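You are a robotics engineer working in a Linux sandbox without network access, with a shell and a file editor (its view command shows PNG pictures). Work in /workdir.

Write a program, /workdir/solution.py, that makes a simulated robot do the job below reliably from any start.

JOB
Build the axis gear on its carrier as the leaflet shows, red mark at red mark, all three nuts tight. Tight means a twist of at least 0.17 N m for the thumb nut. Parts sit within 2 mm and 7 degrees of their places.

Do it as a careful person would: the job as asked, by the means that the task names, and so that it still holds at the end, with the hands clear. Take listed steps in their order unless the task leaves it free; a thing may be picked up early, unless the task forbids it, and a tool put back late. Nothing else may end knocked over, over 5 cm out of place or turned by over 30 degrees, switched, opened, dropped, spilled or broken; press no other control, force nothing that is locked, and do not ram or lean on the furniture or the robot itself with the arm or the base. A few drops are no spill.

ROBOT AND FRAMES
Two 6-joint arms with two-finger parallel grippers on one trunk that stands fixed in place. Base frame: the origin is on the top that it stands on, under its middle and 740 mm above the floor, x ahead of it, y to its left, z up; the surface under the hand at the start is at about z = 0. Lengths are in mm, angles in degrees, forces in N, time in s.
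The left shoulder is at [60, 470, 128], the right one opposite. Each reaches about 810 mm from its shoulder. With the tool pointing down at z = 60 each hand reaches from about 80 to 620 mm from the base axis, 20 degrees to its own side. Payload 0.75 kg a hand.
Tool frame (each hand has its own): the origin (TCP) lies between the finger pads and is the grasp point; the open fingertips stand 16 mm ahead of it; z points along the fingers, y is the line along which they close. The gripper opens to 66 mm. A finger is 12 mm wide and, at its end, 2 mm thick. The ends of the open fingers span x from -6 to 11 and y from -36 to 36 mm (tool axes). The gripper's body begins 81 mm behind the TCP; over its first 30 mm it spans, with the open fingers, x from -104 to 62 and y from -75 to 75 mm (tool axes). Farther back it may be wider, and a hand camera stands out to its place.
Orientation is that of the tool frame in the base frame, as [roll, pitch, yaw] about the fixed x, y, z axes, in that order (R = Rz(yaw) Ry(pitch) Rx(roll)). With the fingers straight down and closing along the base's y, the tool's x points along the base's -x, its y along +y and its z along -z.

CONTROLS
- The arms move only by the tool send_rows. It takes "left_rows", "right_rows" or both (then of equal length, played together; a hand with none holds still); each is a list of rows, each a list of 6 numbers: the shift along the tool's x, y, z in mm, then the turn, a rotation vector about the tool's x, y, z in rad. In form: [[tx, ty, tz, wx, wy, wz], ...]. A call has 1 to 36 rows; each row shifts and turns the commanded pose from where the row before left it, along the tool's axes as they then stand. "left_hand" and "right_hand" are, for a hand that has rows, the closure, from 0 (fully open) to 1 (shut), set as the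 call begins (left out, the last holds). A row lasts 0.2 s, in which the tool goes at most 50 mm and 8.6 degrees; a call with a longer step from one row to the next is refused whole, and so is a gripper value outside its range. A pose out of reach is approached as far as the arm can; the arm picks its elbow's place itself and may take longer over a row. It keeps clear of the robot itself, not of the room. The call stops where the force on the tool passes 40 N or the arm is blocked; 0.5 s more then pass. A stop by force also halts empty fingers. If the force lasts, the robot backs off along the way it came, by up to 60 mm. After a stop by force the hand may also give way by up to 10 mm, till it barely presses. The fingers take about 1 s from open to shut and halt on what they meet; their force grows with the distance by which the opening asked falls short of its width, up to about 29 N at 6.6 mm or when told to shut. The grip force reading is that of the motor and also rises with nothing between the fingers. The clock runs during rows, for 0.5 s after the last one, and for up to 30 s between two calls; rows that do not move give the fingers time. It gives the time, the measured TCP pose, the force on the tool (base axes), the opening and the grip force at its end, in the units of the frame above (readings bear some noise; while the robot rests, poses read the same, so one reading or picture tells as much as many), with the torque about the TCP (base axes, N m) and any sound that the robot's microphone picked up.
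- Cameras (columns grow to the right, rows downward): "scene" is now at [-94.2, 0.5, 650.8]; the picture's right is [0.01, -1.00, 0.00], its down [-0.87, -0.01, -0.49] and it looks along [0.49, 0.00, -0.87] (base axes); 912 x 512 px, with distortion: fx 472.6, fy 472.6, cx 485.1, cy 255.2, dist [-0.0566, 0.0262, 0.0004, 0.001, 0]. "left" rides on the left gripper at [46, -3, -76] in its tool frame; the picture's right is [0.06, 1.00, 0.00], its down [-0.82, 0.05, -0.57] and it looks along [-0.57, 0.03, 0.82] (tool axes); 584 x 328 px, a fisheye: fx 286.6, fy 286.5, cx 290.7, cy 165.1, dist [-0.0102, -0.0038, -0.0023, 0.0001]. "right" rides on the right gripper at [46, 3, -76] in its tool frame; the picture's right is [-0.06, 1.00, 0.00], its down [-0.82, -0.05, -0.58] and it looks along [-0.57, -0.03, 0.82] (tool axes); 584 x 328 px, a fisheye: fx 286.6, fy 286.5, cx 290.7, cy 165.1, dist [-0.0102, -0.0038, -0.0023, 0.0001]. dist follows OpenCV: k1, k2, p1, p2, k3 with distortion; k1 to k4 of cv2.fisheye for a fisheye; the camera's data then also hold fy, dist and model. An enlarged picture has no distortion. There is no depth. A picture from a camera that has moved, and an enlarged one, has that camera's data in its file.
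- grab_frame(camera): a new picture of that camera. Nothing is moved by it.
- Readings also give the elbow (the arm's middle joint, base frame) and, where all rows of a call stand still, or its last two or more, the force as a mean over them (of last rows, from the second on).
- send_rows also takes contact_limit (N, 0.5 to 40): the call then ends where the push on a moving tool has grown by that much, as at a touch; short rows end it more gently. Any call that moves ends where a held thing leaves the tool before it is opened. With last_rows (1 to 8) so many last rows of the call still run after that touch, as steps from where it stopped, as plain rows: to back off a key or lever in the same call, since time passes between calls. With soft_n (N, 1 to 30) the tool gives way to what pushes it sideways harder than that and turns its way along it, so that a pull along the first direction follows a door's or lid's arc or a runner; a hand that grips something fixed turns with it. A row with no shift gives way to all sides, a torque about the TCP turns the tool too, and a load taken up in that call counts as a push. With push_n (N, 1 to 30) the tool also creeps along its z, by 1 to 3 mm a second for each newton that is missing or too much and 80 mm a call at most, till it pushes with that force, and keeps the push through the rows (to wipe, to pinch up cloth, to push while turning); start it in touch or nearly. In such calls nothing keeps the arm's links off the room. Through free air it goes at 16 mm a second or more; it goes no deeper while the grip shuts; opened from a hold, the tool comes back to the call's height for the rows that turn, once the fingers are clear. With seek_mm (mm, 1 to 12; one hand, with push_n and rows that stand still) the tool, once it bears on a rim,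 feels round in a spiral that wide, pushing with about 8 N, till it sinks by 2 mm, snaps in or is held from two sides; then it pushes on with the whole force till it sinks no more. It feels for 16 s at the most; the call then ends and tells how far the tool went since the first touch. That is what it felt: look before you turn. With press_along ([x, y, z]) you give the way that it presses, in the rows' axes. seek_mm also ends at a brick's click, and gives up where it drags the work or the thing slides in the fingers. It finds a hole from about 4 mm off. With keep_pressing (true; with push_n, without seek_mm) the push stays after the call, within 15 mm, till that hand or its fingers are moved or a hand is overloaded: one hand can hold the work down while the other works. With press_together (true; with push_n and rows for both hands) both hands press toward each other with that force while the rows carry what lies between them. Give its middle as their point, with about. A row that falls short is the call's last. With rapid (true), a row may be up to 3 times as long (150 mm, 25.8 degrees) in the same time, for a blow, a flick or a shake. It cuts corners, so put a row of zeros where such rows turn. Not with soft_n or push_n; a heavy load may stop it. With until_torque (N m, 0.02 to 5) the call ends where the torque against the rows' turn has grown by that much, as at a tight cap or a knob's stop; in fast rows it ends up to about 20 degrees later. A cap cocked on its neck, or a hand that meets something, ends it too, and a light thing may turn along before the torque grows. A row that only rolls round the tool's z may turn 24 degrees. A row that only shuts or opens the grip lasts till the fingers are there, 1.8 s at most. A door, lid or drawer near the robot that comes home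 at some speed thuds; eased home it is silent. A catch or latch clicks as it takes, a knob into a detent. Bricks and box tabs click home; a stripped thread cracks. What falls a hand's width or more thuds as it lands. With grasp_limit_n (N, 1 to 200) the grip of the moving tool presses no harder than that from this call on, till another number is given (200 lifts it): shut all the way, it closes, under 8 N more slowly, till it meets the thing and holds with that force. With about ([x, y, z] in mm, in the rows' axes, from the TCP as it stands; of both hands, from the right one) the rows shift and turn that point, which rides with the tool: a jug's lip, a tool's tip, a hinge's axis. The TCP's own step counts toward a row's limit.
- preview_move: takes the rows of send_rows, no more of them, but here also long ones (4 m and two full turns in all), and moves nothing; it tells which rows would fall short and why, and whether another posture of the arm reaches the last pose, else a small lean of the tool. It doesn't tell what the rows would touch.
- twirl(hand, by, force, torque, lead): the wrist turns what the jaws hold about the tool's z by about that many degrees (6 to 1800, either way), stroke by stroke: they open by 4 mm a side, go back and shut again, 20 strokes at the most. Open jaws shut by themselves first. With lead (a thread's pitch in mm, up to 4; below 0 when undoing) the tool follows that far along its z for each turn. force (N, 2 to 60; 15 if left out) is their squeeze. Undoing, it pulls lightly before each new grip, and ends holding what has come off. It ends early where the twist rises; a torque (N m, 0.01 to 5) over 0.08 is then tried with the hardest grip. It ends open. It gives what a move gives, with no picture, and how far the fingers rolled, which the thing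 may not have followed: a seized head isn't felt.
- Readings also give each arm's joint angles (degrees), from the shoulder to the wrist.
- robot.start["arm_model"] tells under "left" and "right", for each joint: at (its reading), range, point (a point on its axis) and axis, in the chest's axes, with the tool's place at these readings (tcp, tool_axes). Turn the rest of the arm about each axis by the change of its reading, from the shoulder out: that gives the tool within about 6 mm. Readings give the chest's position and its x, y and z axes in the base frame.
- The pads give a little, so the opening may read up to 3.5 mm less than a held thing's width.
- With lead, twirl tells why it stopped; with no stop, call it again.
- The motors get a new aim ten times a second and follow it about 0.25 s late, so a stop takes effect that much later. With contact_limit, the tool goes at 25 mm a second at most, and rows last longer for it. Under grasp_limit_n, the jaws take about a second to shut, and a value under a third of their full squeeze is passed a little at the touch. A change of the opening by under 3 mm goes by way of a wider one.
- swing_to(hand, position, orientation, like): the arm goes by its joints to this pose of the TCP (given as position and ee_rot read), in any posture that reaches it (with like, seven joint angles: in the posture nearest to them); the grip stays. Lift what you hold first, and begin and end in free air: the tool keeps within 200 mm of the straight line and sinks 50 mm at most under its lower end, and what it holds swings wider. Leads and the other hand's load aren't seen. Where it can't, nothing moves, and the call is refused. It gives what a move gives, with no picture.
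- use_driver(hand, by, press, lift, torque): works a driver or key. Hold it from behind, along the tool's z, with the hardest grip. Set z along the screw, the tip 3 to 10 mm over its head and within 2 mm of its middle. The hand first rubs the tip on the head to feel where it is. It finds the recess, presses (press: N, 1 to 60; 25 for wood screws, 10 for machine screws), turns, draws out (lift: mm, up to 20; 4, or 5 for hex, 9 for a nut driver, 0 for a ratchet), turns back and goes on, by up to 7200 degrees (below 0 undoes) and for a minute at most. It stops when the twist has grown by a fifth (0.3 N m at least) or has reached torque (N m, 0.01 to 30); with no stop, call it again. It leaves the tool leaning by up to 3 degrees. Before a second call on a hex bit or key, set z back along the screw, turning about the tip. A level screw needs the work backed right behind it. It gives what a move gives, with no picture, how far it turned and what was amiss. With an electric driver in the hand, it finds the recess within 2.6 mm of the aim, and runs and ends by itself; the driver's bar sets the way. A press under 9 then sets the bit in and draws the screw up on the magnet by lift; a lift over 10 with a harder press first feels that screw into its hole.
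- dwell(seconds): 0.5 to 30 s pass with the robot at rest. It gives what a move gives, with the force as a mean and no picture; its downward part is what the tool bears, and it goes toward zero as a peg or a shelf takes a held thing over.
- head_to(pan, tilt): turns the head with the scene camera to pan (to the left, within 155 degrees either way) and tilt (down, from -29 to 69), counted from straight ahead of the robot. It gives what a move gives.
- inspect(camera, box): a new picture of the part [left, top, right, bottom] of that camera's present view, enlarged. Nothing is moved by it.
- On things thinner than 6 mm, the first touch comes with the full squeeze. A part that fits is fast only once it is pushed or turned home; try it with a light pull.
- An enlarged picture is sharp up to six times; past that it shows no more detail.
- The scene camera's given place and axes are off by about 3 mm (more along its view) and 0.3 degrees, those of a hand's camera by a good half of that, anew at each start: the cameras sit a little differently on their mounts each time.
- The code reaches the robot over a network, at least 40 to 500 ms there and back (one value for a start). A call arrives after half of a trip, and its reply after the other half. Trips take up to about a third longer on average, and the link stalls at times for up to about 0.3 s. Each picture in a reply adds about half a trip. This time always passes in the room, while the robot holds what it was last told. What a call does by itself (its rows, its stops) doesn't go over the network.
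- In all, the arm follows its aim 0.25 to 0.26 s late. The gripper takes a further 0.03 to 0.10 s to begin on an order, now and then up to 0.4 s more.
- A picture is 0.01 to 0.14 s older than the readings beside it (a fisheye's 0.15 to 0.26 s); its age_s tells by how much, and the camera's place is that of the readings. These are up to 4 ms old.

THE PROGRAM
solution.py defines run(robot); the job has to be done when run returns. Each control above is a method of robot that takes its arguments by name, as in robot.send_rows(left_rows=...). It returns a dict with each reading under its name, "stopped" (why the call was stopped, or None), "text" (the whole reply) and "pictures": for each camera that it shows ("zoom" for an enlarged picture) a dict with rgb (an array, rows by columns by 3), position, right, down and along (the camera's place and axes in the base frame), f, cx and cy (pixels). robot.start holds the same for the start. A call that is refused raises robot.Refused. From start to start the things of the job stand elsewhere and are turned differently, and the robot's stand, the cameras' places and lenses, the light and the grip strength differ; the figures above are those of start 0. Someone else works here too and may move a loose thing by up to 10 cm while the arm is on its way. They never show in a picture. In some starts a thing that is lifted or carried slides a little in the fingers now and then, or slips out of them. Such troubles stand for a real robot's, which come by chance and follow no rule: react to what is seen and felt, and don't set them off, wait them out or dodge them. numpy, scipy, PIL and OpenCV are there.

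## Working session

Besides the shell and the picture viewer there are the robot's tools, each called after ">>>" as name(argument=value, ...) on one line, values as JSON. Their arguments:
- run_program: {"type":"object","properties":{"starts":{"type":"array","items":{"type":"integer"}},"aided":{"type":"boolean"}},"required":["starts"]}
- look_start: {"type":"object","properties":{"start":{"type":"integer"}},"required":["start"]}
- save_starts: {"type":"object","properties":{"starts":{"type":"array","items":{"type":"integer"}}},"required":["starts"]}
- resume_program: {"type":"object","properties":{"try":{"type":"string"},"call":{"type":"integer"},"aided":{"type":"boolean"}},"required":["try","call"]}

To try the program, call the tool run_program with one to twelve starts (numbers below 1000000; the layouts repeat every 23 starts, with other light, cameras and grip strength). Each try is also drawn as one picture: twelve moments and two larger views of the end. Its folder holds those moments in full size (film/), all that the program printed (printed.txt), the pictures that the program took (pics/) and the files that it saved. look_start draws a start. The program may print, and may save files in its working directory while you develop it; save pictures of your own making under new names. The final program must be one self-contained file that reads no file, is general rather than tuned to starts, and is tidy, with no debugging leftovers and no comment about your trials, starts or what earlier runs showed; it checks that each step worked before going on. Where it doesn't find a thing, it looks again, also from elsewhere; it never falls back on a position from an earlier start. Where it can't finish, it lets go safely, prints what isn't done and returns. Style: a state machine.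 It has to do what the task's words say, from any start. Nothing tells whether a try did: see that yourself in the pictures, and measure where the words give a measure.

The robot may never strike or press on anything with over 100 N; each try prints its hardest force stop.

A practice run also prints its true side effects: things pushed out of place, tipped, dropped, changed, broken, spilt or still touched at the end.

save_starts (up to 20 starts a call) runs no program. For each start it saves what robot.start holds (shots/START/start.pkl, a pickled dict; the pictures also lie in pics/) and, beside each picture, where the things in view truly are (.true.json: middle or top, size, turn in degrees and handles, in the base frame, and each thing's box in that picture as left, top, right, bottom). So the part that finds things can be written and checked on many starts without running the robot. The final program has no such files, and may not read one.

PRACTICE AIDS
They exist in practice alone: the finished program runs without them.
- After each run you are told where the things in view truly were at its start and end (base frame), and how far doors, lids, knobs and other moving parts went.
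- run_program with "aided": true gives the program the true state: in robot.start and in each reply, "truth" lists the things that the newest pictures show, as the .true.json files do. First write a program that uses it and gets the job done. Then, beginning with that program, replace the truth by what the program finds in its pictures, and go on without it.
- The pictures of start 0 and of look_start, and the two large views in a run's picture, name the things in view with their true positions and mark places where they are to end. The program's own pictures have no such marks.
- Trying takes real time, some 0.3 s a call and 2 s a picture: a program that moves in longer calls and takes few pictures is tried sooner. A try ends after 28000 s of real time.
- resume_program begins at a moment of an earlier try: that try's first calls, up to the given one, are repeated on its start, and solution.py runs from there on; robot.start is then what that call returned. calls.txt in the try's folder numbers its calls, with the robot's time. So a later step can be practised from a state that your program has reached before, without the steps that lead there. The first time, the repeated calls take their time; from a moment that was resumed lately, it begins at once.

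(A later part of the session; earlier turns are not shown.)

```bash
cd /workdir; cat src/f_arm.py
```

```text
# ---------------------------------------------------------------- arms

UPPER_ARM, FOREARM, HAND_LENGTH = float(np.hypot(300, 60)), 300.0, 200.0
KINK = bearing([300, 60])
JOINT_RANGE = np.array([[-170, -98, 24, -60, 15, -166], [170, 66, 170, 60, 120, 166]], float)
JAW = 66.0
DOWNWARD = np.diag([-1.0, 1.0, -1.0])
STILL = [0.0] * 6
PIVOT = np.array([4.0, 0.0, 0.0])
RUN_UP = np.array([0.85, 1.0, 1.0, -1.3, 1.2, 1.6])
SAG = np.array([[0, 0, 0], [0.03, -0.9, 0], [-0.75, 0.35, 0], [0, 0, 0.2], [0.2, -0.4, 0], [0, 0, 0]])
DRAG = np.array([0.22, 0.35, 0.48, 0.15, 0.2, 0.3])
DOUBT = 1.5


# Cross-sections of a finger: z, x from and to, and y from and to (outward from its pad).
FINGER = np.array([[15.5, -0.5, 9.7, 0, 2], [0, -5.5, 12, 0, 8], [-20, -13, 17, 1.5, 17], [-43, -22, 23, 4, 24],
                   [-55, -26, 28, 6, 27], [-72, -26, 28, 6, 27]])


def finger_section(z, side, opening, margin=0.0):
    """Corners, in the tool frame, of a finger's cross-section."""
    x0, x1, y0, y1 = (np.interp(-z, -FINGER[:, 0], FINGER[:, k]) + margin * (-1) ** k for k in (1, 2, 3, 4))
    return np.array([[x, side * (opening / 2 + y), z] for x, y in ((x0, y0), (x1, y0), (x1, y1), (x0, y1))])


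def tool_pose(place, yaw=0.0, lean=0.0):
    """Fingers down, the camera looking along yaw; lean swings the fingertips that way."""
    return frame(place, turn([0, 0, yaw]) @ turn([0, -lean, 0]) @ DOWNWARD)


def raised(T, height):
    return frame(T[:3, 3] + UP * height, T[:3, :3])


def lag(q, way):
    """How far the command must lie beyond joints q that arrive briskly from the given side."""
    reach = UPPER_ARM * np.sin(np.radians(q[1] + KINK)) + FOREARM * np.sin(np.radians(q[1] + q[2]))
    return SAG @ [1, reach / 500, q[3] / 30] + DRAG * way


class Arm:
    """One arm. Joint vectors are in the motors' readings; poses are true ones unless called read.

    Mishaps are the poses at which the present step has gone wrong.
    """
    ERROR_SPREAD = np.array([0.7, 0.7, 0.7, 3, 3, 3, 6, 6, 4, 2, 2, 2, 0.25, 0.25, 0.25])

    def __init__(self, robot, side):
        self.robot, self.side = robot, side
        self.sign = 1 if side == 'right' else -1
        self.shoulder = SHOULDERS[side]
        self.errors = np.zeros(15)
        self.sightings, self.mishaps, self.off_centre = [], [], 0.0
        self.take(robot.start)
        self.lens = robot.start['pictures'][side]
        self.mount = inv(self.read) @ View(self.lens).T
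        self.closure, self.wall, self.habit = 0.0, np.inf, np.zeros(6)
        self.forget()
        self.lose_track()

    # kinematics

    def forward(self, q):
        s = self.sign
        base = turn([0, 0, s * q[0]])
        fore = base @ turn([0, q[1] + q[2], 0])
        hand = fore @ turn([0, 0, s * q[3]]) @ turn([0, q[4], 0]) @ turn([0, 0, s * q[5]])
        elbow = self.shoulder + base @ turn([0, q[1] + KINK, 0])[:, 2] * UPPER_ARM
        return frame(elbow + fore[:, 2] * FOREARM + hand[:, 2] * HAND_LENGTH, hand)

    def backward(self, T):
        """Joints of the elbow-up posture at T, or None."""
        wrist = T[:3, 3] - HAND_LENGTH * T[:3, 2] - self.shoulder
        cosine = (wrist @ wrist - UPPER_ARM ** 2 - FOREARM ** 2) / (2 * UPPER_ARM * FOREARM)
        if abs(cosine) > 1:
            return None
        bend = np.arccos(cosine)
        upper = bearing([wrist[2], norm(wrist[:2])]) - bearing([UPPER_ARM + FOREARM * cosine, FOREARM * np.sin(bend)])
        q = [bearing(wrist), upper - KINK, np.degrees(bend) + KINK]
        hand = (turn([0, 0, q[0]]) @ turn([0, q[1] + q[2], 0])).T @ T[:3, :3]
        q += [bearing(hand[:, 2]), np.degrees(np.arccos(hand[2, 2])), bearing([-hand[2, 0], hand[2, 1]])]
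        return np.array(q) * [self.sign, 1, 1, self.sign, 1, self.sign]

    def pose_at(self, q):
        return frame(self.errors[6:9]) @ self.forward(q + self.errors[:6]) @ frame([0, self.off_centre, 0])

    def camera_at(self, q, errors=None):
        errors = self.errors if errors is None else errors
        return nudge(frame(errors[6:9]) @ self.forward(q + errors[:6]) @ self.mount, errors[9:])

    def joints_for(self, T, roll=None):
        """Joints that bring the tool to T (or to its place and axis, with this roll); None if out of range."""
        q = self.backward(frame(-self.errors[6:9]) @ T @ frame([0, -self.off_centre, 0]))
        if q is None:
            return None
        q -= self.errors[:6]
        q[5] = wrap(q[5]) if roll is None else roll
        return q if self.allows(q) else None

    def allows(self, q):
        """Whether the joints are in range and the elbow keeps off the wall at this arm's side."""
        elbow = abs(self.shoulder[1]) - UPPER_ARM * np.sin(np.radians(q[1] + KINK)) * np.sin(np.radians(q[0]))
        return elbow < self.wall - 55 and ((q >= JOINT_RANGE[0]) & (q <= JOINT_RANGE[1])).all()

    @property
    def pose(self):
        return self.pose_at(self.q)

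    # readings

    def take(self, reply):
        side = self.side
        self.reply, self.width = reply, reply[side + '_grip_width']
        self.push, self.twist = reply[side + '_contact_force'][2], reply[side + '_torque'][2]
        axes = Rotation.from_euler('xyz', reply[side + '_ee_rot'], degrees=True).as_matrix()
        self.read = frame(reply[side + '_position'], axes)
        q = np.delete(reply[side + '_joint angles'], 2)
        T = self.forward(q)
        J = np.stack([step_between(T, self.forward(q + d)) / 0.01 for d in np.eye(6) * 0.01], 1)
        self.q = q + np.linalg.solve(J.T @ J + np.eye(6), J.T @ step_between(T, self.read))

    def look(self, place, radius):
        """A picture of the hand camera once the arm is at rest, enlarged to a ball of that radius."""
        self.take(self.robot.dwell(seconds=0.5))
        lens = View(self.lens)
        lens.T = self.camera_at(self.q)
        view = View(self.robot.inspect(camera=self.side, box=lens.box(place, radius))['pictures']['zoom'])
        view.q, view.offset = self.q, inv(self.forward(self.q) @ self.mount) @ view.T
        view.T = self.camera_at(view.q) @ view.offset
        for side in (-1, 1):
            for levels in ((16.5, 0), (0, -20), (-20, -43), (-43, -55, -62)):
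                view.cover(carry(self.pose, np.vstack([finger_section(z, side, self.width, 0.8) for z in levels])))
        return view

    def calibrate(self, view, seen, base):
        """Improves the arm's errors by a view that shows the base, whose pose is known, at the pose seen."""
        self.sightings.append((view.q, view.offset @ inv(view.T) @ seen))

        def misfit(errors):
            steps = [step_between(base, self.camera_at(q, errors) @ T) for q, T in self.sightings[-24:]]
            return np.r_[np.ravel(steps / np.array([0.5, 0.5, 0.7, 0.2, 0.2, 0.2])), errors / self.ERROR_SPREAD]
        self.errors = least_squares(misfit, self.errors, loss='soft_l1', f_scale=2.0, max_nfev=12).x

    # moves

    def solve(self, T, roll=None):
        q = self.joints_for(T, roll)
        if q is None:
            raise Trouble('a pose is out of reach')
        return q

    def line(self, start, goal, stride):
        """Joint vectors along the straight line from one to another, with a shorter first and last step."""
        A, B = self.pose_at(start), self.pose_at(goal)
        swing = max(norm(step_between(A, B)[3:]), np.abs(goal - start)[[0, 5]].max())
        steps = max(norm(B[:3, 3] - A[:3, 3]) / stride, swing / min(stride / 2.5, 18))
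        shares = np.r_[0.5, np.ones(int(steps)), 0.5] if steps > 0.6 else np.ones(1)
        path = []
        for k in np.cumsum(shares)[:-1] / shares.sum():
            z = unit(A[:3, 2] * (1 - k) + B[:3, 2] * k)
            y = unit(np.cross(z, [1, 0, 0]))
            T = frame(A[:3, 3] * (1 - k) + B[:3, 3] * k, np.c_[np.cross(y, z), y, z])
            between = start * (1 - k) + goal * k
            q = self.joints_for(T, between[5])
            path.append(between if q is None else q)
        return path + [goal]

    def path(self, poses, stride, start=None):
        """Joint vectors through the poses in straight lines, with a pause at each corner."""
        path = [self.aim if start is None else start]
        for q in map(self.solve, poses):
            if np.abs(q - path[-1]).max() > 0.01:
                path += path[1:][-1:] + self.line(path[-1], q, stride)
        return path[1:] or path

    def swoop(self, goal, rise, stride, beyond=0.0):
        """A path from rise above the goal down through it, on which each joint always arrives from the same side."""
        heights = np.linspace(rise, -beyond, max(3, int((rise + beyond) / stride) + 1) + 1)
        down, bottom = np.array([self.solve(raised(goal, height)) for height in heights]), self.solve(goal)
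        idle = np.abs(bottom - down[0]) < 0.6
        down[:, idle] = bottom[idle]
        here = self.pose_at(self.aim)
        short = goal[2, 3] + rise - here[2, 3]
        up = self.path([raised(here, short)], 25.0) if short > 3 else []
        return up + [down[0] - idle * RUN_UP * k for k in (1, 1, 0.67, 0.33)] + list(down)

    @property
    def roll(self):
        """The wrist's aim, counted clockwise from above."""
        return self.sign * self.aim[5]

    def orbit(self, places, rolls):
        """A path on which the upright hand has the middle of its pads at these places, with these rolls."""
        centred = [self.solve(tool_pose(place), self.sign * roll) for place, roll in zip(places, rolls)]
        return [self.solve(self.pose_at(q) @ frame(-PIVOT), q[5]) for q in centred]

    def stroke(self, roll, sink, stride):
        """A path that rolls the hand about its pads up to that roll, sinking meanwhile."""
        shares = np.linspace(0, 1, int(abs(roll - self.roll) / stride) + 2)[1:]
        start = carry(self.pose_at(self.aim), PIVOT)
        return self.orbit(start - np.outer(shares, UP * sink), self.roll + shares * (roll - self.roll))

    def hop(self, place, roll):
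        """A path that rolls the hand back through the air; its pads always come down on the place in the same way."""
        shares = np.linspace(0, 1, max(4, int(abs(roll + 92 - self.roll) / 23) + 1) + 1)[1:]
        start, back = carry(self.pose_at(self.aim), PIVOT), np.array([3, 2, 1, 0])
        rising = start + np.outer(np.minimum(1, shares * len(shares) / 3.5), place + UP * 12 - start)
        return self.orbit([*rising, *(place + np.outer(back, UP * 3.3))],
                          [*(self.roll + shares * (roll + 92 - self.roll)), *(roll + 23 * back)])

    def rows(self, path, dragging):
        """Rows that lead the joints along the path, each commanded ahead by its lag."""
        rows = []
        for q in path:
            self.way = np.where(np.abs(q - self.aim) > 0.04, np.sign(q - self.aim), self.way) * dragging
            self.aim = q
            goal = self.forward(q + lag(q, self.way) + self.trim)
            step = step_between(self.command, goal)
            for left in range(int(max(norm(step[:3]) / 120, norm(step[3:]) / 24)) + 1, 0, -1):
                step = step_between(self.command, goal) / left
                rows.append([*map(float, step[:3]), *map(float, np.radians(step[3:]))])
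                self.command = nudge(self.command, step)
        return rows

    def open_to(self, opening):
        """Sets the opening that the next call begins with."""
        self.closure = float(np.clip(1 - opening / JAW, 0, 1))

    def play(self, rows, **options):
        """Plays the rows. Tells whether nothing stopped them."""
        for first in range(0, len(rows), 36):
            orders = {self.side + '_rows': rows[first:first + 36], self.side + '_hand': self.closure}
            self.take(self.robot.send_rows(**orders, **options))
            if self.reply['stopped'] or 'out of reach' in self.reply['text']:
                self.lose_track()
                return False
        return True

    def follow(self, path, dragging=True, **options):
        self.parked = False
        rows = self.rows(path, dragging)
        long = any(norm(np.array(row[:3])) > 49 or norm(np.array(row[3:])) > 0.147 for row in rows)
        return self.play(rows, rapid=bool(long), **options)

    def go(self, path, dragging=True):
        if not self.follow(path, dragging):
            raise Trouble(f'the {self.side} arm fell short: {self.reply["stopped"] or "out of reach"}')

    def grip(self, opening):
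        self.open_to(opening)
        self.play([STILL])

    def lose_track(self):
        """Guesses the command from where the arm stands, after a call that left it unknown."""
        self.way, self.on_track, self.parked = np.zeros(6), False, False
        self.aim = np.clip(self.q, JOINT_RANGE[0] + 1, JOINT_RANGE[1] - 1)
        self.command = self.forward(self.q + lag(self.q, self.way) + self.trim)

    def regain_track(self):
        """Makes the command known again by naming a pose outright. The hand must be in free air."""
        T = self.forward(self.aim + lag(self.aim, self.way) + self.trim)
        angles = Rotation.from_matrix(T[:3, :3]).as_euler('xyz', degrees=True)
        self.take(self.robot.swing_to(hand=self.side, position=T[:3, 3].tolist(), orientation=angles.tolist(),
                                      like=np.insert(self.aim, 2, 0).tolist()))
        self.command, self.on_track = T, True

    def miss(self, point):
        """How far a point of the tool has come to rest from its aim."""
        return carry(self.pose, point) - carry(self.pose_at(self.aim), point)

    def forget(self, doubt=DOUBT):
        """Drops the trim, which holds for one place only; doubt is how far the next miss counts against its scatter."""
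        self.trim, self.doubt = self.habit, doubt

    def mend(self):
        """Takes what the joints fell short of their aim into the next command, and a share of it into all later ones."""
        short, gain = self.aim - self.q, self.doubt / (self.doubt + 1)
        if self.doubt == DOUBT:
            self.habit = self.habit + 0.3 * np.clip(short, -1, 1)
        self.trim, self.doubt = self.trim + gain * short, gain + 0.15
```

```bash
cd /workdir; cat src/g_plan.py
```

```text
# ---------------------------------------------------------------- grips and ways

TIP = FINGER[0, 0]
PAD = np.array([4.5, 0, TIP - 5])
CRUISE = 64.0
BRUSHING = 40.0
PALM = np.vstack([level(grid(28, 73, 15) + [-2, 0], -69), level(grid(10, 22, 12) + [52, 0], -65),
                  level(grid(35, 45, 18) + [-69, 0], -81), level(resample(rectangle(90, 76) + [-15, 0], 20)[0], -105)]
                 + [level(circle(55, count=16), z) for z in (-150, -200, -240)])


@functools.lru_cache(None)
def hand_points(opening):
    """Points on the outside of the hand, in the tool frame."""
    sections = [finger_section(z, side, opening) for z in (TIP, 10, 4, -3, -10, -18, -27, -36, -46, -57) for side in (-1, 1)]
    return np.vstack([PALM] + sections + [level(resample(section[:, :2], 7, 4)[0], section[0, 2]) for section in sections])


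def clearance(points, posts, far=30.0):
    """The least distance of the points from the posts."""
    low, high = points.min(0) - far, points.max(0) + far
    posts = posts[((posts[:, :2] + posts[:, 2:3] > low[:2]) & (posts[:, :2] - posts[:, 2:3] < high[:2])).all(1)
                  & (posts[:, 3] > low[2])]
    points = points[points[:, 2] < posts[:, 3].max(initial=-far) + far]
    beside = norm(points[:, None, :2] - posts[:, :2]) - posts[:, 2]
    above = points[:, 2:] - posts[:, 3]
    return np.where((beside > 0) & (above > 0), np.hypot(beside, above), np.maximum(beside, above)).min(initial=far)


class Grip:
    """A way to hold a part: the tool's pose T in the part's frame, with the fingertips depth below its top.

    Where the fingers would be in the way at the seat, the part is let go that much early.
    """

    def __init__(self, kind, width, opening, depth, point=MIDDLE, yaw=0, lean=0, pad=4.5, early=0, weakness=0):
        self.width, self.opening, self.lean, self.depth = width, opening, lean, depth
        self.early, self.weakness = early, weakness
        T = tool_pose(MIDDLE, yaw, lean)
        tips = carry(T, finger_section(TIP, 1, 0))[:, 2].min()
        self.T = frame(np.r_[(point - carry(T, [pad, 0, TIP - depth / 2]))[:2], kind.height - depth - tips], T[:3, :3])


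def rod_grips(kind, width, depth, along):
    """Grips for a lying rod: steep ones that can stand it up, and others that only move it."""
    return ([Grip(kind, width, width + 13, depth, heading(0) * along, 180 * (lean > 0), lean) for lean in STEEP_LEANS]
            + [Grip(kind, width, width + 8, depth - 2, heading(0) * x, yaw, lean)
               for x in {0, along * 1.8} for yaw in (0, 180) for lean in LEANS[:7]]
            + [Grip(kind, kind.part.height, kind.part.height + 10, depth - 1, MIDDLE, yaw, lean)
               for yaw in (90, 270) for lean in LEANS[:7]])


LEANS = (0, -10, 10, -20, 20, -30, 30, -40, 40)
STEEP_LEANS = (-25, -33, -41, 42, 50)
GRIPS = {
    RING: [Grip(RING, 26.1, 36, 19, heading(a) * 54.4, a + side, lean, early=10)
           for a in range(5, 360, 10) for side in (-90, 90) for lean in LEANS[:3]]
    + [Grip(RING, 5, 14, 10, heading(a) * 65, a + side, lean, weakness=30)
       for a in range(0, 360, 30) for side in (-90, 90) for lean in LEANS[:5]],
    SLEEVE: [Grip(SLEEVE, 13.9, 25, 14, lean=lean, pad=4) for lean in LEANS],
    PIN: [Grip(PIN, 11.9, 23, 15, lean=lean, pad=4) for lean in LEANS],
    COVER: [Grip(COVER, 22, 34, 12, yaw=yaw, lean=lean) for yaw in range(0, 120, 20) for lean in LEANS],
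    NUT: [Grip(NUT, 21.8, 33, 10, lean=lean, pad=4) for lean in LEANS],
    **{cam: [Grip(cam, 25.6, 37, 7.5, yaw=yaw, lean=lean) for yaw in range(0, 360, 30) for lean in LEANS]
       for cam in (GOLD_CAM, BLACK_CAM)},
    **{disc: [Grip(disc, 31, 42, 7.5, heading(0) * 14, yaw, lean) for yaw in (0, 180) for lean in LEANS[:7]]
       for disc in (BLUE_DISC, RED_DISC)},
    LYING_SLEEVE: rod_grips(LYING_SLEEVE, 13.9, 12, 6),
    LYING_PIN: rod_grips(LYING_PIN, 11.9, 10.5, 9),
    LYING_NUT: rod_grips(LYING_NUT, 21.8, 18, 8),
    SLANTING_NUT: rod_grips(SLANTING_NUT, 21.8, 19, 7.5),
    INVERTED_NUT: [Grip(INVERTED_NUT, 13.9, 30, 13, lean=lean) for lean in STEEP_LEANS + LEANS[:3]]}

# Heights over the base of a part's underside: where it first meets something, and where it is let go.
ENTRY = {RING: BOSS_Z, GOLD_CAM: SHAFT_Z, BLACK_CAM: SHAFT_Z, BLUE_DISC: BOSS_Z + 10, RED_DISC: BOSS_Z + 20,
         SLEEVE: STUD_Z, PIN: BOSS_Z + 20, COVER: STUD_Z, NUT: STUD_Z}
LET_GO = {RING: SEAT_Z, GOLD_CAM: 59, BLACK_CAM: 59, BLUE_DISC: BOSS_Z, RED_DISC: BOSS_Z + 10,
          SLEEVE: BOSS_Z + 5, PIN: SEAT_Z + 6, COVER: COVER_Z, NUT: STUD_Z - 4}


def turns(kind):
    """The turns about its axis that leave a part the same."""
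    return [frame(yaw=a) for a in np.arange(0, 360, 360 if kind is RING else kind.period or 15)]


def awkwardness(arm, T, opening, posts, top, wanted):
    """What speaks against bringing the tool down to T from the height top: infinite if it cannot be done."""
    if abs(T[2, 1]) > 0.2 or T[2, 2] > -0.3:
        return np.inf
    q, above = arm.joints_for(T), arm.joints_for(raised(T, max(top - T[2, 3], 40)))
    if q is None or above is None or abs(q[5]) > 158:
        return np.inf
    room, palm = clearance(carry(T, hand_points(opening)), posts), carry(T, PALM)[:, 2].min() - 4
    if room < -3 or palm < 1:
        return np.inf
    cramp = 16 * max(0, 1 - min(room, palm) / wanted) ** 2 + BRUSHING * (room < 1)
    strikes = sum(norm(P[:2, 3] - T[:2, 3]) < 20 and norm(step_between(P, T)[3:]) < 22 for P in arm.mishaps)
    return cramp + 10 * strikes ** 2 + (max(0, 55 - above[2]) / 15) ** 2 + (q[3] / 25) ** 2 + (q[5] / 200) ** 2


class Plan:
    """One carry of a part: by which arm and grip, with which turn of it, and to which pose.

    A relay ends on the table, where the part is then the thing rest.
    """

    def __init__(self, arm, part, grip, taking, goal, cost, rest=None):
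        self.arm, self.part, self.grip, self.taking = arm, part, grip, taking
        self.goal, self.cost, self.rest = goal, cost, rest


def cheapest(plans):
    return min((plan for plan in plans if plan and plan.cost < np.inf), key=lambda plan: plan.cost, default=None)


def best_pose(arm, grip, poses, opening, posts, top, wanted):
    """The least awkward of the part's poses for that grip, with its cost."""
    return min(((awkwardness(arm, T @ grip.T, opening, posts, top, wanted), T) for T in poses), key=lambda option: option[0])


def pickups(room, arms, part):
    """Every arm and grip that can take the part, with the cost and the turn, the cheapest first."""
    posts, found = room.posts(part), []
    poses = [part.T @ turned for turned in turns(part.kind)]
    for arm in arms:
        for grip in GRIPS[part.kind]:
            cost, T = best_pose(arm, grip, poses, grip.opening, posts, part.place[2] + 70, 8)
            if cost < np.inf:
                found.append((cost + grip.weakness + (grip.lean / 20) ** 2, arm, grip, inv(part.T) @ T))
    return sorted(found, key=lambda way: way[0])


def plan_fitting(room, part, seat, ways):
    """The best carry of the part straight to its seat, or None."""
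    kind, posts, plans = part.kind, room.posts(part), []
    poses = [raised(seat, LET_GO[kind] - seat[2, 3]) @ turned for turned in turns(kind)]
    for cost, arm, grip, taking in ways:
        if not (kind is NUT and grip.lean):
            early = [raised(T, grip.early) for T in poses]
            more, T = best_pose(arm, grip, early, grip.width + 5, posts, 105 + grip.T[2, 3], 5)
            reach = norm(seat[:2, 3] - arm.shoulder[:2])
            more += (grip.lean / 15) ** 2 + (reach / 400) ** 2 + (kind is NUT) * (max(0, reach - 530) / 8) ** 2
            plans.append(Plan(arm, part, grip, taking, raised(T, seat[2, 3] - T[2, 3]), cost + more))
    return cheapest(plans)


def plan_relay(room, arms, part, seat, ways, state):
    """The best carry of the part to a free spot, where it rests in that state and the work can go on; or None."""
    kind, posts = part.kind, room.posts(part)
    fitter = min(arms, key=lambda arm: norm(seat[:3, 3] - arm.shoulder))
    places = level(grid(150, 330, 20) + [270, 0])
    free = np.array([(norm(posts[:, :2] - place[:2]) - posts[:, 2]).min() for place in places]) - state.radius
    rolls = turns(kind) if state is kind else turns(kind.part)
    plans = []
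    for cost, arm, grip, taking in ways[:6]:
        reach = np.array([norm(places - other.shoulder) for other in (arm, fitter)])
        strain = ((np.maximum(reach - 430, 0) / 60) ** 2 + (np.maximum(280 - reach, 0) / 12) ** 2).sum(0)
        merit = strain + (np.maximum(45 - free, 0) / 12) ** 2 + np.where(free < 12, np.inf, 0)
        for _ in range(8 if kind in FALLEN else 3):
            k = merit.argmin()
            outward = bearing(places[k] - arm.shoulder)
            for yaw in range(0, 360 if state is RING else int(state.period), 45) or [0]:
                rest = Thing(state, frame(places[k], yaw=outward + yaw))
                poses = [rest.T @ (turned if state is kind else state.pose @ turned @ inv(kind.pose)) for turned in rolls]
                more, T = best_pose(arm, grip, poses, grip.opening, posts, 70, 8)
                more += merit[k] + (state in FALLEN) * (wrap(yaw) / 40) ** 2
                plans.append(Plan(arm, part, grip, taking, T, cost + more, rest))
            merit[norm(places - places[k]) < 50] = np.inf
    done = []
    for plan in sorted((plan for plan in plans if plan.cost < np.inf), key=lambda plan: plan.cost)[:12]:
        with room.moved(part, plan.rest):
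            onward = plan_carry(room, arms, plan.rest, seat, detour=state is not kind)
        if onward:
            plan.cost += 4 + onward.cost
            done.append(plan)
        if len(done) == (1 if state in FALLEN else 3):
            break
    return cheapest(done)


def plan_carry(room, arms, part, seat, detour=True):
    """The best next carry of the part, or None. A detour only brings it to a handier place."""
    kind, ways = part.kind, pickups(room, arms, part)
    if kind in FALLEN:
        plan = plan_relay(room, arms, part, seat, [way for way in ways if way[2].lean in STEEP_LEANS], kind.righted)
    else:
        plan = plan_fitting(room, part, seat, ways)
    if detour and (plan is None or plan.cost > (45 if kind in FALLEN else 14)):
        return cheapest([plan, plan_relay(room, arms, part, seat, ways, kind)])
    return plan


def reachable_height(arm, T, height):
    """T raised to that height, or as near to it as the arm reaches."""
    for rise in np.arange(height - T[2, 3], 0, -10):
        if arm.joints_for(raised(T, rise)) is not None:
            return raised(T, rise)
    return T


def clear_of_pole(T):
    return frame(unit(T[:3, 3] * [1, 1, 0]) * max(0, 160 - norm(T[:2, 3]))) @ T


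def route(arm, start, goal, points, posts):
    """Poses that lead the hand, whose outside the points are, up, across and down to the goal."""
    if norm(goal[:2, 3] - start[:2, 3]) < 8 and norm(step_between(start, goal)[3:]) < 8:
        return [goal]
    best = (2.0, None)
    hub = tool_pose([290, -170 * arm.sign, 0], 50 * arm.sign)
    floors = [max(T[2, 3], T[2, 3] + CRUISE - carry(T, points)[:, 2].min()) for T in (start, goal)]
    rises = sorted(((a, b) for a in (0, 25, 50, 90, 140) for b in (0, 25, 50, 90, 140)), key=sum)
    for vias in ([], [hub]):
        for rise in rises:
            first, last = (reachable_height(arm, T, floor + more) for T, floor, more in zip((start, goal), floors, rise))
            poses = [first, clear_of_pole(first), *(raised(T, max(floors) + max(rise)) for T in vias), clear_of_pole(last), last]
            corners = [arm.joints_for(T) for T in poses]
            if any(q is None for q in corners):
                continue
            room = 14.0
            for q in (q for a, b in zip(corners, corners[1:]) for q in arm.line(a, b, 25.0)):
                room = min(room, clearance(carry(arm.pose_at(q), points), posts, 14.0) * arm.allows(q))
                if room < best[0] + 1:
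                    break
            else:
                best = room, poses + [goal]
                if room >= 13:
                    return best[1]
    if best[1] is None:
        raise Trouble('no free way leads there')
    return best[1]


def free_rise(T, points, posts, least):
    """How far above T the hand is free to sway."""
    low = posts[posts[:, 3] < 150]
    return next(rise for rise in np.arange(least, least + 300, 4) if clearance(carry(raised(T, rise), points), low, 9.0) > 8)
```

```bash
cd /workdir; cat src/h_job.py
```

```text
# ---------------------------------------------------------------- the job

PATIENCE = 10

# How far from its seat a part may be measured: aside, in height and in turn.
PLAY = {RING: (2, 3, 1.3), GOLD_CAM: (2, 3, 20), BLACK_CAM: (2, 3, 20), BLUE_DISC: (2, 2.5, 3), RED_DISC: (2, 2.5, 3),
        SLEEVE: (2, 3, 180), PIN: (3, 5, 180), COVER: (2, 2.5, 6.5), NUT: (2, 1.5, 180)}
LEAD, STROKE = 1.25, 155.0
SNUG, TIGHT = 0.12, 0.17
NUT_GRIP_Z = NUT_Z + NUT.height - 8 + TIP
LOOKOUTS = level(grid(210, 490, 145) + [310, 0])


def viewpoint(place, distance, yaw, lean):
    """A tool pose from which the hand camera looks at the place."""
    return nudge(tool_pose(place, yaw, lean), [0.5 * distance, 0, -0.866 * distance, 0, 0, 0])


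def parking(arm):
    return tool_pose(arm.shoulder + heading(5 * arm.sign) * 300 + UP * 85, 5 * arm.sign)


class Job:
    """The state machine. Each state is a method that returns the next one.

    While a part is in the hand, held is its pose in the tool frame. Seen is the base's pose as the arm at work sees it.
    """

    def __init__(self, robot):
        self.robot, self.room = robot, Room()
        self.arms = [Arm(robot, side) for side in SHOULDERS]
        self.steps = list(STEPS)
        self.plan = self.held = self.seen = None
        self.at_seat, self.troubles, self.rise = False, 0, 0.0
        self.strokes, self.thread, self.twists, self.idle_twists = 0, 0.0, [], [0.09]

    def run(self, state):
        while state:
            try:
                state = state()
            except (Trouble, self.robot.Refused) as trouble:
                print('trouble:', trouble)
                self.troubles += 1
                state = self.recover if self.troubles < PATIENCE + 4 else self.let_go if state != self.let_go else None

    @property
    def arm(self):
        return self.plan.arm

    @property
    def kind(self):
        return self.plan.part.kind

    # moving

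    def outside(self, arm):
        """Points on the hand and on what it holds."""
        points = hand_points(round(max(arm.width, JAW * (1 - arm.closure)) + 2))
        if self.held is None or arm is not self.arm:
            return points
        part = self.kind.shape.points
        return np.vstack([points, carry(self.held, part[::len(part) // 150 + 1])])

    def travel(self, arm, goal):
        """Takes the hand up, across and down to the goal. A part is eased off its place first."""
        loaded = self.held is not None and arm is self.arm
        start = arm.pose_at(arm.aim)
        ease = (45 if norm(start[:2, 3] - self.room.base.place[:2]) < 90 else 12) * loaded + 20 * (not arm.on_track)
        start = reachable_height(arm, start, start[2, 3] + ease)
        poses = route(arm, start, goal, self.outside(arm), self.room.posts(self.plan.part if loaded else None))
        first = arm.path([start], 8.0) if ease else []
        if not arm.on_track:
            arm.go(first or [arm.aim])
            arm.regain_track()
            first = []
        heavy = loaded and self.kind is RING
        arm.forget(20.0 if heavy else DOUBT)
        arm.go(first + arm.path(poses, 35.0 if heavy else 50.0 if loaded else 70.0, *first[-1:]))

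    def park(self, but=None):
        for arm in self.arms:
            if arm is not but and not arm.parked:
                self.travel(arm, parking(arm))
                arm.parked = True

    def settle(self, goal, rise, point, tolerance):
        """Comes down on the goal, and again till the tool's point stops within the tolerance of it or meets something."""
        arm = self.arm
        for _ in range(3):
            arm.go(arm.swoop(goal, rise, max(8.0, rise / 5)))
            shift = arm.miss(point)
            if shift[2] > 2 and arm.push > 12:
                break
            arm.mend()
            if norm(shift) < tolerance:
                break

    def wind(self, roll, stride, **limit):
        """Turns the nut up to that roll of the wrist, following the thread. Gives the twist beyond the wrist's friction."""
        arm = self.arm
        sink = LEAD * (roll - arm.roll) / 360
        path = [arm.aim] * 3 * (arm.closure < 1) + arm.stroke(roll, sink, stride)
        arm.open_to(0)
        self.thread = max(0.0, self.thread - sink)
        if not arm.follow(path, dragging=False, **limit):
            return SNUG
        if arm.width < self.plan.grip.width / 2:
            raise Trouble('the thumb nut is not between the fingers')
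        return arm.twist - np.median(self.idle_twists)

    def rolled_aside(self):
        """Whether the hand has rolled round the knob, as it does once that stands fast."""
        return norm(self.arm.miss(PIVOT)[:2]) > 4.5

    def take_new_grip(self):
        """Opens the hand and rolls it back, hopping over the cover's hub."""
        arm, pivot = self.arm, carry(self.seen, np.r_[self.steps[0][1][:2], NUT_GRIP_Z + self.thread])
        self.strokes += 1
        if self.strokes > 16:
            raise Trouble('the thumb nut does not come tight')
        arm.open_to(32)
        if not arm.on_track:
            arm.go([arm.aim] + arm.path([raised(arm.pose_at(arm.aim), 16)], 8.0))
            arm.regain_track()
        for _ in range(4):
            arm.go([arm.aim] + arm.hop(pivot, -STROKE), dragging=False)
            miss = arm.miss(PIVOT)
            if miss[2] < 6:
                arm.mend()
            if norm(miss[:2]) < 2.8 and -4 < miss[2] < 3:
                break

    # measuring

    def seat(self):
        """The pose of the present step's seat; the pins' seats go with the ring."""
        kind, place = self.steps[0]
        if kind is PIN:
            return self.room.built[0].T @ frame(place - UP * SEAT_Z)
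        return self.room.base.T @ frame(place)

    def on_its_stud(self, part):
        return part.kind is NUT and norm(part.place[:2] - self.seat()[:2, 3]) < 3

    def grasp_pose(self):
        return self.plan.part.T @ self.plan.taking @ self.plan.grip.T

    def assembly_bodies(self):
        return [(shape, self.seen @ pose) for shape, pose in self.room.assembly()]

    def measure_assembly(self, view, T):
        """Finds the assembly in a view that also shows the part at T."""
        fit = Fit([view], self.room.assembly(), self.seen, [2, 2, 1.5, 0.4, 0.4, 1], [(self.kind.shape, T)], (2, 1, 0.5, 0.25))
        self.seen = fit.T

    def find(self):
        """Measures the loose part with the hand camera. Tells whether it is there."""
        part, kind = self.plan.part, self.kind
        view = self.arm.look(part.middle, max(kind.radius, kind.height / 2) + 14)
        if kind in SHINY_RODS:
            view.colours = close_colours(view)
            T = streak(view, kind, part.T)
            if T is not None:
                part.T = T
                return True
        shifts = np.vstack([spots(10, 0.8) + UP * z for z in (-3, 0, 3, 7, 10)[:3 + 2 * (part.place[2] > 2)]])
        poses = spun(part.T, (0, -4, 4, -8, 8) if kind.period else [0])
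        fit = best_fit(view, kind, poses, shifts, [3, 3, 2, 0.2, 0.2, 6], self.room.screens(part.place, 60, part))
        if fit.share > 0.3:
            part.T = upright(fit.T)
        if self.on_its_stud(part):
            self.measure_assembly(view, part.T)
            self.thread = (inv(self.seen) @ part.T)[2, 3] - NUT_Z
        return fit.share > 0.3

    def study(self, others):
        """Measures the held part, which may have slid between the pads. Gives the view if the part is seen."""
        arm, kind = self.arm, self.kind
        T = arm.pose @ self.held
        view = arm.look(carry(T, UP * kind.height / 4), max(kind.radius + 12, 52))
        pivot, T = arm.pose @ frame(PAD), arm.pose @ self.held
        poses = [nudge(pivot, [0, 0, 0, roll, pitch, 0]) @ inv(pivot) @ T for pitch in sorted(range(-15, 16, 3), key=abs)
                 for roll in ((0, -2, 2, -4, 4) if kind is RING else [0])]
        fit = best_fit(view, kind, poses, spots(12, 1)[:, :2] @ arm.pose[:3, [0, 2]].T, [2, 2, 2, 3, 3, 4], others, 2.0)
        if fit.share > 0.45:
            arm.off_centre += 0.4 * np.clip(carry(inv(arm.pose) @ fit.T @ self.plan.grip.T, PAD)[1], -2, 2)
        if fit.share > 0.2:
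            self.held = inv(arm.pose) @ fit.T
        return view if fit.share > 0.13 else None

    def take_aim(self):
        """Measures the held part and the assembly in one picture."""
        view = self.study(self.assembly_bodies())
        if view is None:
            raise Trouble(f'the {self.kind.name} is not seen in the hand')
        self.measure_assembly(view, self.arm.pose @ self.held)

    def over_the_stud(self):
        """Whether the held nut has come down on its stud. If so, thread is how far it has yet to go."""
        self.take_aim()
        off = (inv(self.seen) @ self.arm.pose @ self.held)[:3, 3] - self.steps[0][1]
        self.thread = off[2]
        return norm(off[:2]) < 1.3 and off[2] < STUD_Z - NUT_Z + 0.5

    def tool_for(self, height, aside=MIDDLE):
        """The tool's pose that holds the part over its seat, with its underside at that height."""
        goal = inv(self.room.base.T) @ self.plan.goal
        goal[2, 3] = height
        T = frame(aside) @ self.seen @ goal
        if not self.kind.period:
            T = T @ frame(yaw=yaw_of(self.plan.grip.T @ self.held))
        return T @ inv(self.held)

    def find_at_seat(self):
        """A list with the pose of the part that was let go on or over its seat; empty if it is not seen there."""
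        kind, base = self.kind, self.room.base.T
        view = self.arm.look(carry(self.plan.goal, UP * kind.height), max(kind.radius + 12, 52))
        seat = inv(base) @ self.plan.goal
        self.measure_assembly(view, self.seen @ seat)
        shifts = np.vstack([spots(3, 1) + UP * z for z in range(int(ENTRY[kind] - seat[2, 3]) + 3)])
        poses = spun(self.seen @ seat, (0, -3, 3, -6, 6, -10, 10) if kind.period else [0])
        fit = best_fit(view, kind, poses, shifts, [1, 1, 2, 1, 1, 4], self.assembly_bodies())
        T = fit.T
        if kind is RING:
            marked, plainness = turned_to_mark([view], T)
            T = marked if plainness > 0.3 else T
        return [base @ inv(self.seen) @ T] if fit.share > 0.42 else []

    def sits_well(self, T):
        off = np.abs(step_between(self.plan.goal, T))
        return (np.array([norm(off[:2]), off[2], off[5]]) < PLAY[self.kind]).all()

    # states

    def begin(self):
        for arm in self.arms[::-1]:
            arm.regain_track()
            arm.go(arm.path([parking(arm)], 70.0))
            arm.parked = True
        self.robot.head_to(pan=0, tilt=62)
        return self.survey

    def survey(self):
        """Finds the things on the table with the scene camera."""
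        self.park()
        self.robot.dwell(seconds=0.5)
        whole = View(self.robot.grab_frame(camera='scene')['pictures']['scene'])
        boxes = [whole.box(place, 0.17 * norm(place - whole.T[:3, 3]), 1.78) for place in Survey.TILES]
        tiles = [View(self.robot.inspect(camera='scene', box=box)['pictures']['zoom']) for box in boxes]
        survey = Survey(self.room, whole, tiles)
        survey.find_parts([kind for kind, _ in self.steps])
        survey.find_strangers()
        for arm in self.arms:
            arm.wall = self.room.sides[arm.side]
        return self.calibrate

    def calibrate(self):
        """Shows the base to each hand camera from several sides, to learn where the hand truly is."""
        base = self.room.base
        for arm in [arm for arm in self.arms[::-1] if len(arm.sightings) < 2]:
            self.park(but=arm)
            out = bearing(base.place - arm.shoulder)
            for swing, lean in ((-65, 20), (-5, 5), (10, 28), (40, 10), (80, 25)):
                T = viewpoint(base.place + UP * 30, 135, out + swing * arm.sign, lean)
                if awkwardness(arm, T, JAW, self.room.posts(), 0, 30) < 12:
                    self.travel(arm, T)
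                    view = arm.look(base.place + UP * 30, 125)
                    reach = 8 if arm.sightings else 36
                    for _, start in sweep(view, BASE.body, spun(base.T, range(-6, 7, 3)), spots(reach, 2.5), 2.5):
                        fit = Fit([view], BASE.body, start, [9, 9, 9, 5, 5, 5], widths=(4, 3, 2, 1, 0.5, 0.25))
                        if fit.share > 0.4:
                            arm.calibrate(view, fit.T, base.T)
        return self.search

    def search(self):
        """If the next part is not yet found, looks for it with the hand cameras, first near where a part was last seen."""
        room, kind = self.room, self.steps[0][0]
        last = (self.plan.part if self.plan else room.base).place * [1, 1, 0]
        for place in [last, *sorted(LOOKOUTS, key=lambda place: norm(place - last))]:
            if any(part.kind.part is kind and not any(map(part.matches, room.mirages)) for part in room.loose):
                break
            arm = min(self.arms, key=lambda arm: norm(place - arm.shoulder))
            out = bearing(place - arm.shoulder)
            poses = [viewpoint(place, 150, out + swing, lean) for lean in (0, 20, -20) for swing in (0, 60, -60)]
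            T = next((T for T in poses if awkwardness(arm, T, JAW, room.posts(), 0, 30) < 8), None)
            if T is not None:
                self.park(but=arm)
                arm.open_to(JAW)
                self.travel(arm, T)
                Glance(room, arm.look(place, 115)).find_part(kind)
        return self.choose

    def choose(self):
        """Plans the next carry. A part that sits badly on the base comes first."""
        if not self.steps or self.troubles >= PATIENCE:
            return self.finish
        room, kind, seat = self.room, self.steps[0][0], self.seat()
        parts = [thing for thing in room.loose if thing.kind.part is kind]
        parts = [thing for thing in parts if room.on_base(thing)] or parts
        for part in sorted(parts, key=lambda thing: (thing.kind in FALLEN, norm(thing.place - seat[:3, 3]))):
            plan = plan_carry(room, self.arms, part, seat, detour=not self.on_its_stud(part))
            if plan:
                self.plan = plan
                return self.approach
        self.troubles += 2
        raise Trouble(f'no {kind.name} can be taken')

    def approach(self):
        arm, part, grip, room = self.arm, self.plan.part, self.plan.grip, self.room
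        self.park(but=arm)
        self.seen, self.strokes, self.twists = room.base.T, 0, []
        arm.open_to(grip.opening)
        rise = free_rise(self.grasp_pose(), hand_points(grip.opening), room.posts(), grip.depth + 16)
        self.travel(arm, raised(self.grasp_pose(), rise))
        if not self.find():
            room.mirages.append(part)
            room.loose.remove(part)
            raise Trouble(f'the {part.kind.name} is not where it was')
        return self.grasp

    def grasp(self):
        arm, plan = self.arm, self.plan
        grip, part = plan.grip, plan.part
        rise = free_rise(self.grasp_pose(), hand_points(grip.opening), self.room.posts(), grip.depth + 10)
        self.settle(self.grasp_pose(), rise, PAD, 2.0)
        held = inv(arm.pose) @ part.T @ plan.taking
        held[1, 3] = inv(grip.T)[1, 3]
        arm.grip(0)
        if not -4.5 < arm.width - grip.width < 2:
            raise Trouble(f'the grip missed the {part.kind.name}')
        self.held = held
        return self.set_down if plan.rest else self.screw if self.on_its_stud(part) else self.bring

    def bring(self):
        goal = self.tool_for(ENTRY[self.kind])
        self.rise = free_rise(goal, self.outside(self.arm), self.room.posts(self.plan.part), 20)
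        self.travel(self.arm, raised(goal, self.rise))
        self.at_seat = True
        self.take_aim()
        return self.insert

    def insert(self):
        """Lowers the part into its seat. Where it meets a rim, it is lifted and tried again a little aside."""
        arm, kind = self.arm, self.kind
        aside, aimed = MIDDLE, 0
        for attempt in range(10):
            if not aimed:
                self.settle(self.tool_for(ENTRY[kind] + 4), self.rise - 4, self.held[:3, 3], 1.5)
                self.take_aim()
                aside, aimed = MIDDLE, 3
            search = heading(137 * attempt) * 0.15 * attempt * (attempt > 1)
            arm.go(arm.swoop(self.tool_for(ENTRY[kind], aside + search), self.rise, 7.0, beyond=5))
            shift = arm.miss(self.held[:3, 3])
            if kind is NUT and self.over_the_stud():
                return self.screw
            if kind is NUT or shift[2] > 2.5:
                aside, aimed = aside - 0.5 * (aside + shift) * [1, 1, 0], aimed - 1
                continue
            arm.go(arm.path([self.tool_for(LET_GO[kind] + self.plan.grip.early - 1, aside)], 6.0))
            if arm.miss(self.held[:3, 3])[2] < 4:
                return self.release
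            aimed = 0
        raise Trouble(f'the {kind.name} does not go in')

    def screw(self):
        """Runs the nut down by strokes of the wrist, the last ones in steps, till the twist rises."""
        arm = self.arm
        self.held, self.at_seat, arm.doubt = None, True, 8.0
        while True:
            if self.thread > 2:
                twist = self.wind(STROKE, 23.0, until_torque=SNUG)
            else:
                twist = self.wind(min(STROKE, arm.roll + 45), 23.0)
            if twist >= SNUG or self.rolled_aside():
                return self.tighten
            self.idle_twists.append(arm.twist)
            if arm.roll > STROKE - 10:
                self.take_new_grip()

    def tighten(self):
        """With a new grip, turns on in short steps till the twist rises, and by one step more, in which the pads slip."""
        self.take_new_grip()
        twists = []
        for roll in np.arange(20, 150, 20) - STROKE:
            twists.append(self.wind(roll, 7.0))
            if max(twists[:-1], default=0) > SNUG or self.rolled_aside() or not self.arm.on_track:
                break
        if max(twists) < SNUG and not self.rolled_aside():
            return self.screw
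        self.twists.append(max(twists))
        return self.release if max(twists) > TIGHT + 0.02 or len(self.twists) > 2 else self.tighten

    def release(self):
        arm = self.arm
        arm.grip(self.plan.grip.width + 7)
        self.held = None
        here = arm.pose_at(arm.aim)
        arm.forget()
        arm.go(arm.path([reachable_height(arm, here, max(125, here[2, 3] + 25))], 22.0))
        return self.check

    def check(self):
        """Measures the part on its seat, from other sides too if need be. One that sits badly is taken again."""
        arm, room, part, goal = self.arm, self.room, self.plan.part, self.plan.goal
        self.at_seat = False
        top, out = carry(goal, UP * self.kind.height), bearing(goal[:3, 3] - arm.shoulder)
        sides = [viewpoint(top, 125, out + swing, 15) for swing in (0, 60, -60)]
        sights = self.find_at_seat()
        for side in sorted(sides, key=lambda T: T[:3, 0] @ arm.pose[:3, 0]):
            if len(sights) < 2 and not any(map(self.sits_well, sights)) and awkwardness(arm, side, JAW, room.posts(), 0, 30) < 20:
                self.travel(arm, side)
                sights += self.find_at_seat()
        if not sights:
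            room.loose.remove(part)
            raise Trouble(f'the {part.kind.name} is not on its seat')
        T = sights[-1]
        if not self.sits_well(T) or (part.kind is NUT and max(self.twists, default=0) < TIGHT):
            print(f'trouble: the {part.kind.name} sits badly')
            part.T = upright(T)
            self.troubles += 1
            return self.choose
        part.T = upright(T, goal[2, 3])
        room.loose.remove(part)
        room.built.append(part)
        self.steps.pop(0)
        self.troubles = 0
        for arm in self.arms:
            arm.mishaps = []
        return self.choose

    def set_down(self):
        """Stands the part on the table, for the other hand or for a better grip."""
        arm, plan, room = self.arm, self.plan, self.room
        goal = plan.goal @ plan.grip.T
        rise = free_rise(goal, self.outside(arm), room.posts(plan.part), 22)
        self.travel(arm, raised(goal, rise))
        self.study([])
        if awkwardness(arm, plan.goal @ inv(self.held), plan.grip.opening, room.posts(plan.part), 0, 8) < BRUSHING:
            goal = plan.goal @ inv(self.held)
        arm.go(arm.swoop(goal, rise, 7.0, beyond=1.5))
        self.held = None
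        arm.grip(plan.grip.opening)
        room.loose = [plan.rest if thing is plan.part else thing for thing in room.loose]
        arm.go(arm.path([raised(goal, rise + 6)], 12.0))
        return self.choose

    def recover(self):
        """Gets the hand empty and clear, and finds out how things stand."""
        plan, room = self.plan, self.room
        if room.base is None:
            return self.begin
        if plan is None:
            return self.survey
        plan.arm.mishaps.append(plan.arm.pose)
        if self.held is not None and plan.arm.width > plan.grip.width / 2:
            self.at_seat = False
            home = Plan(plan.arm, plan.part, plan.grip, plan.taking, plan.part.T @ plan.taking, 0, plan.part)
            way = (0, plan.arm, plan.grip, plan.taking)
            self.plan = plan_relay(room, self.arms, plan.part, self.seat(), [way], plan.part.kind) or home
            return self.set_down
        if self.at_seat:
            return self.release
        self.held = None
        plan.arm.grip(plan.grip.opening)
        return self.survey

    def let_go(self):
        """The last resort: sets down what is held right where the hand is, and rises."""
        if self.plan:
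            arm = self.arm
            if self.held is not None:
                arm.play([[*(arm.read[2, :3] * -5), 0, 0, 0]] * 36, contact_limit=8)
            arm.grip(self.plan.grip.opening)
            arm.play([[*(arm.read[2, :3] * 10), 0, 0, 0]] * 6)

    def finish(self):
        self.park()


def run(robot):
    job = Job(robot)
    job.run(job.begin)
    if job.steps:
        print('not done:', ', '.join(kind.name for kind, _ in job.steps))
    else:
        print('done: all parts are seated and the nuts are tight')
```

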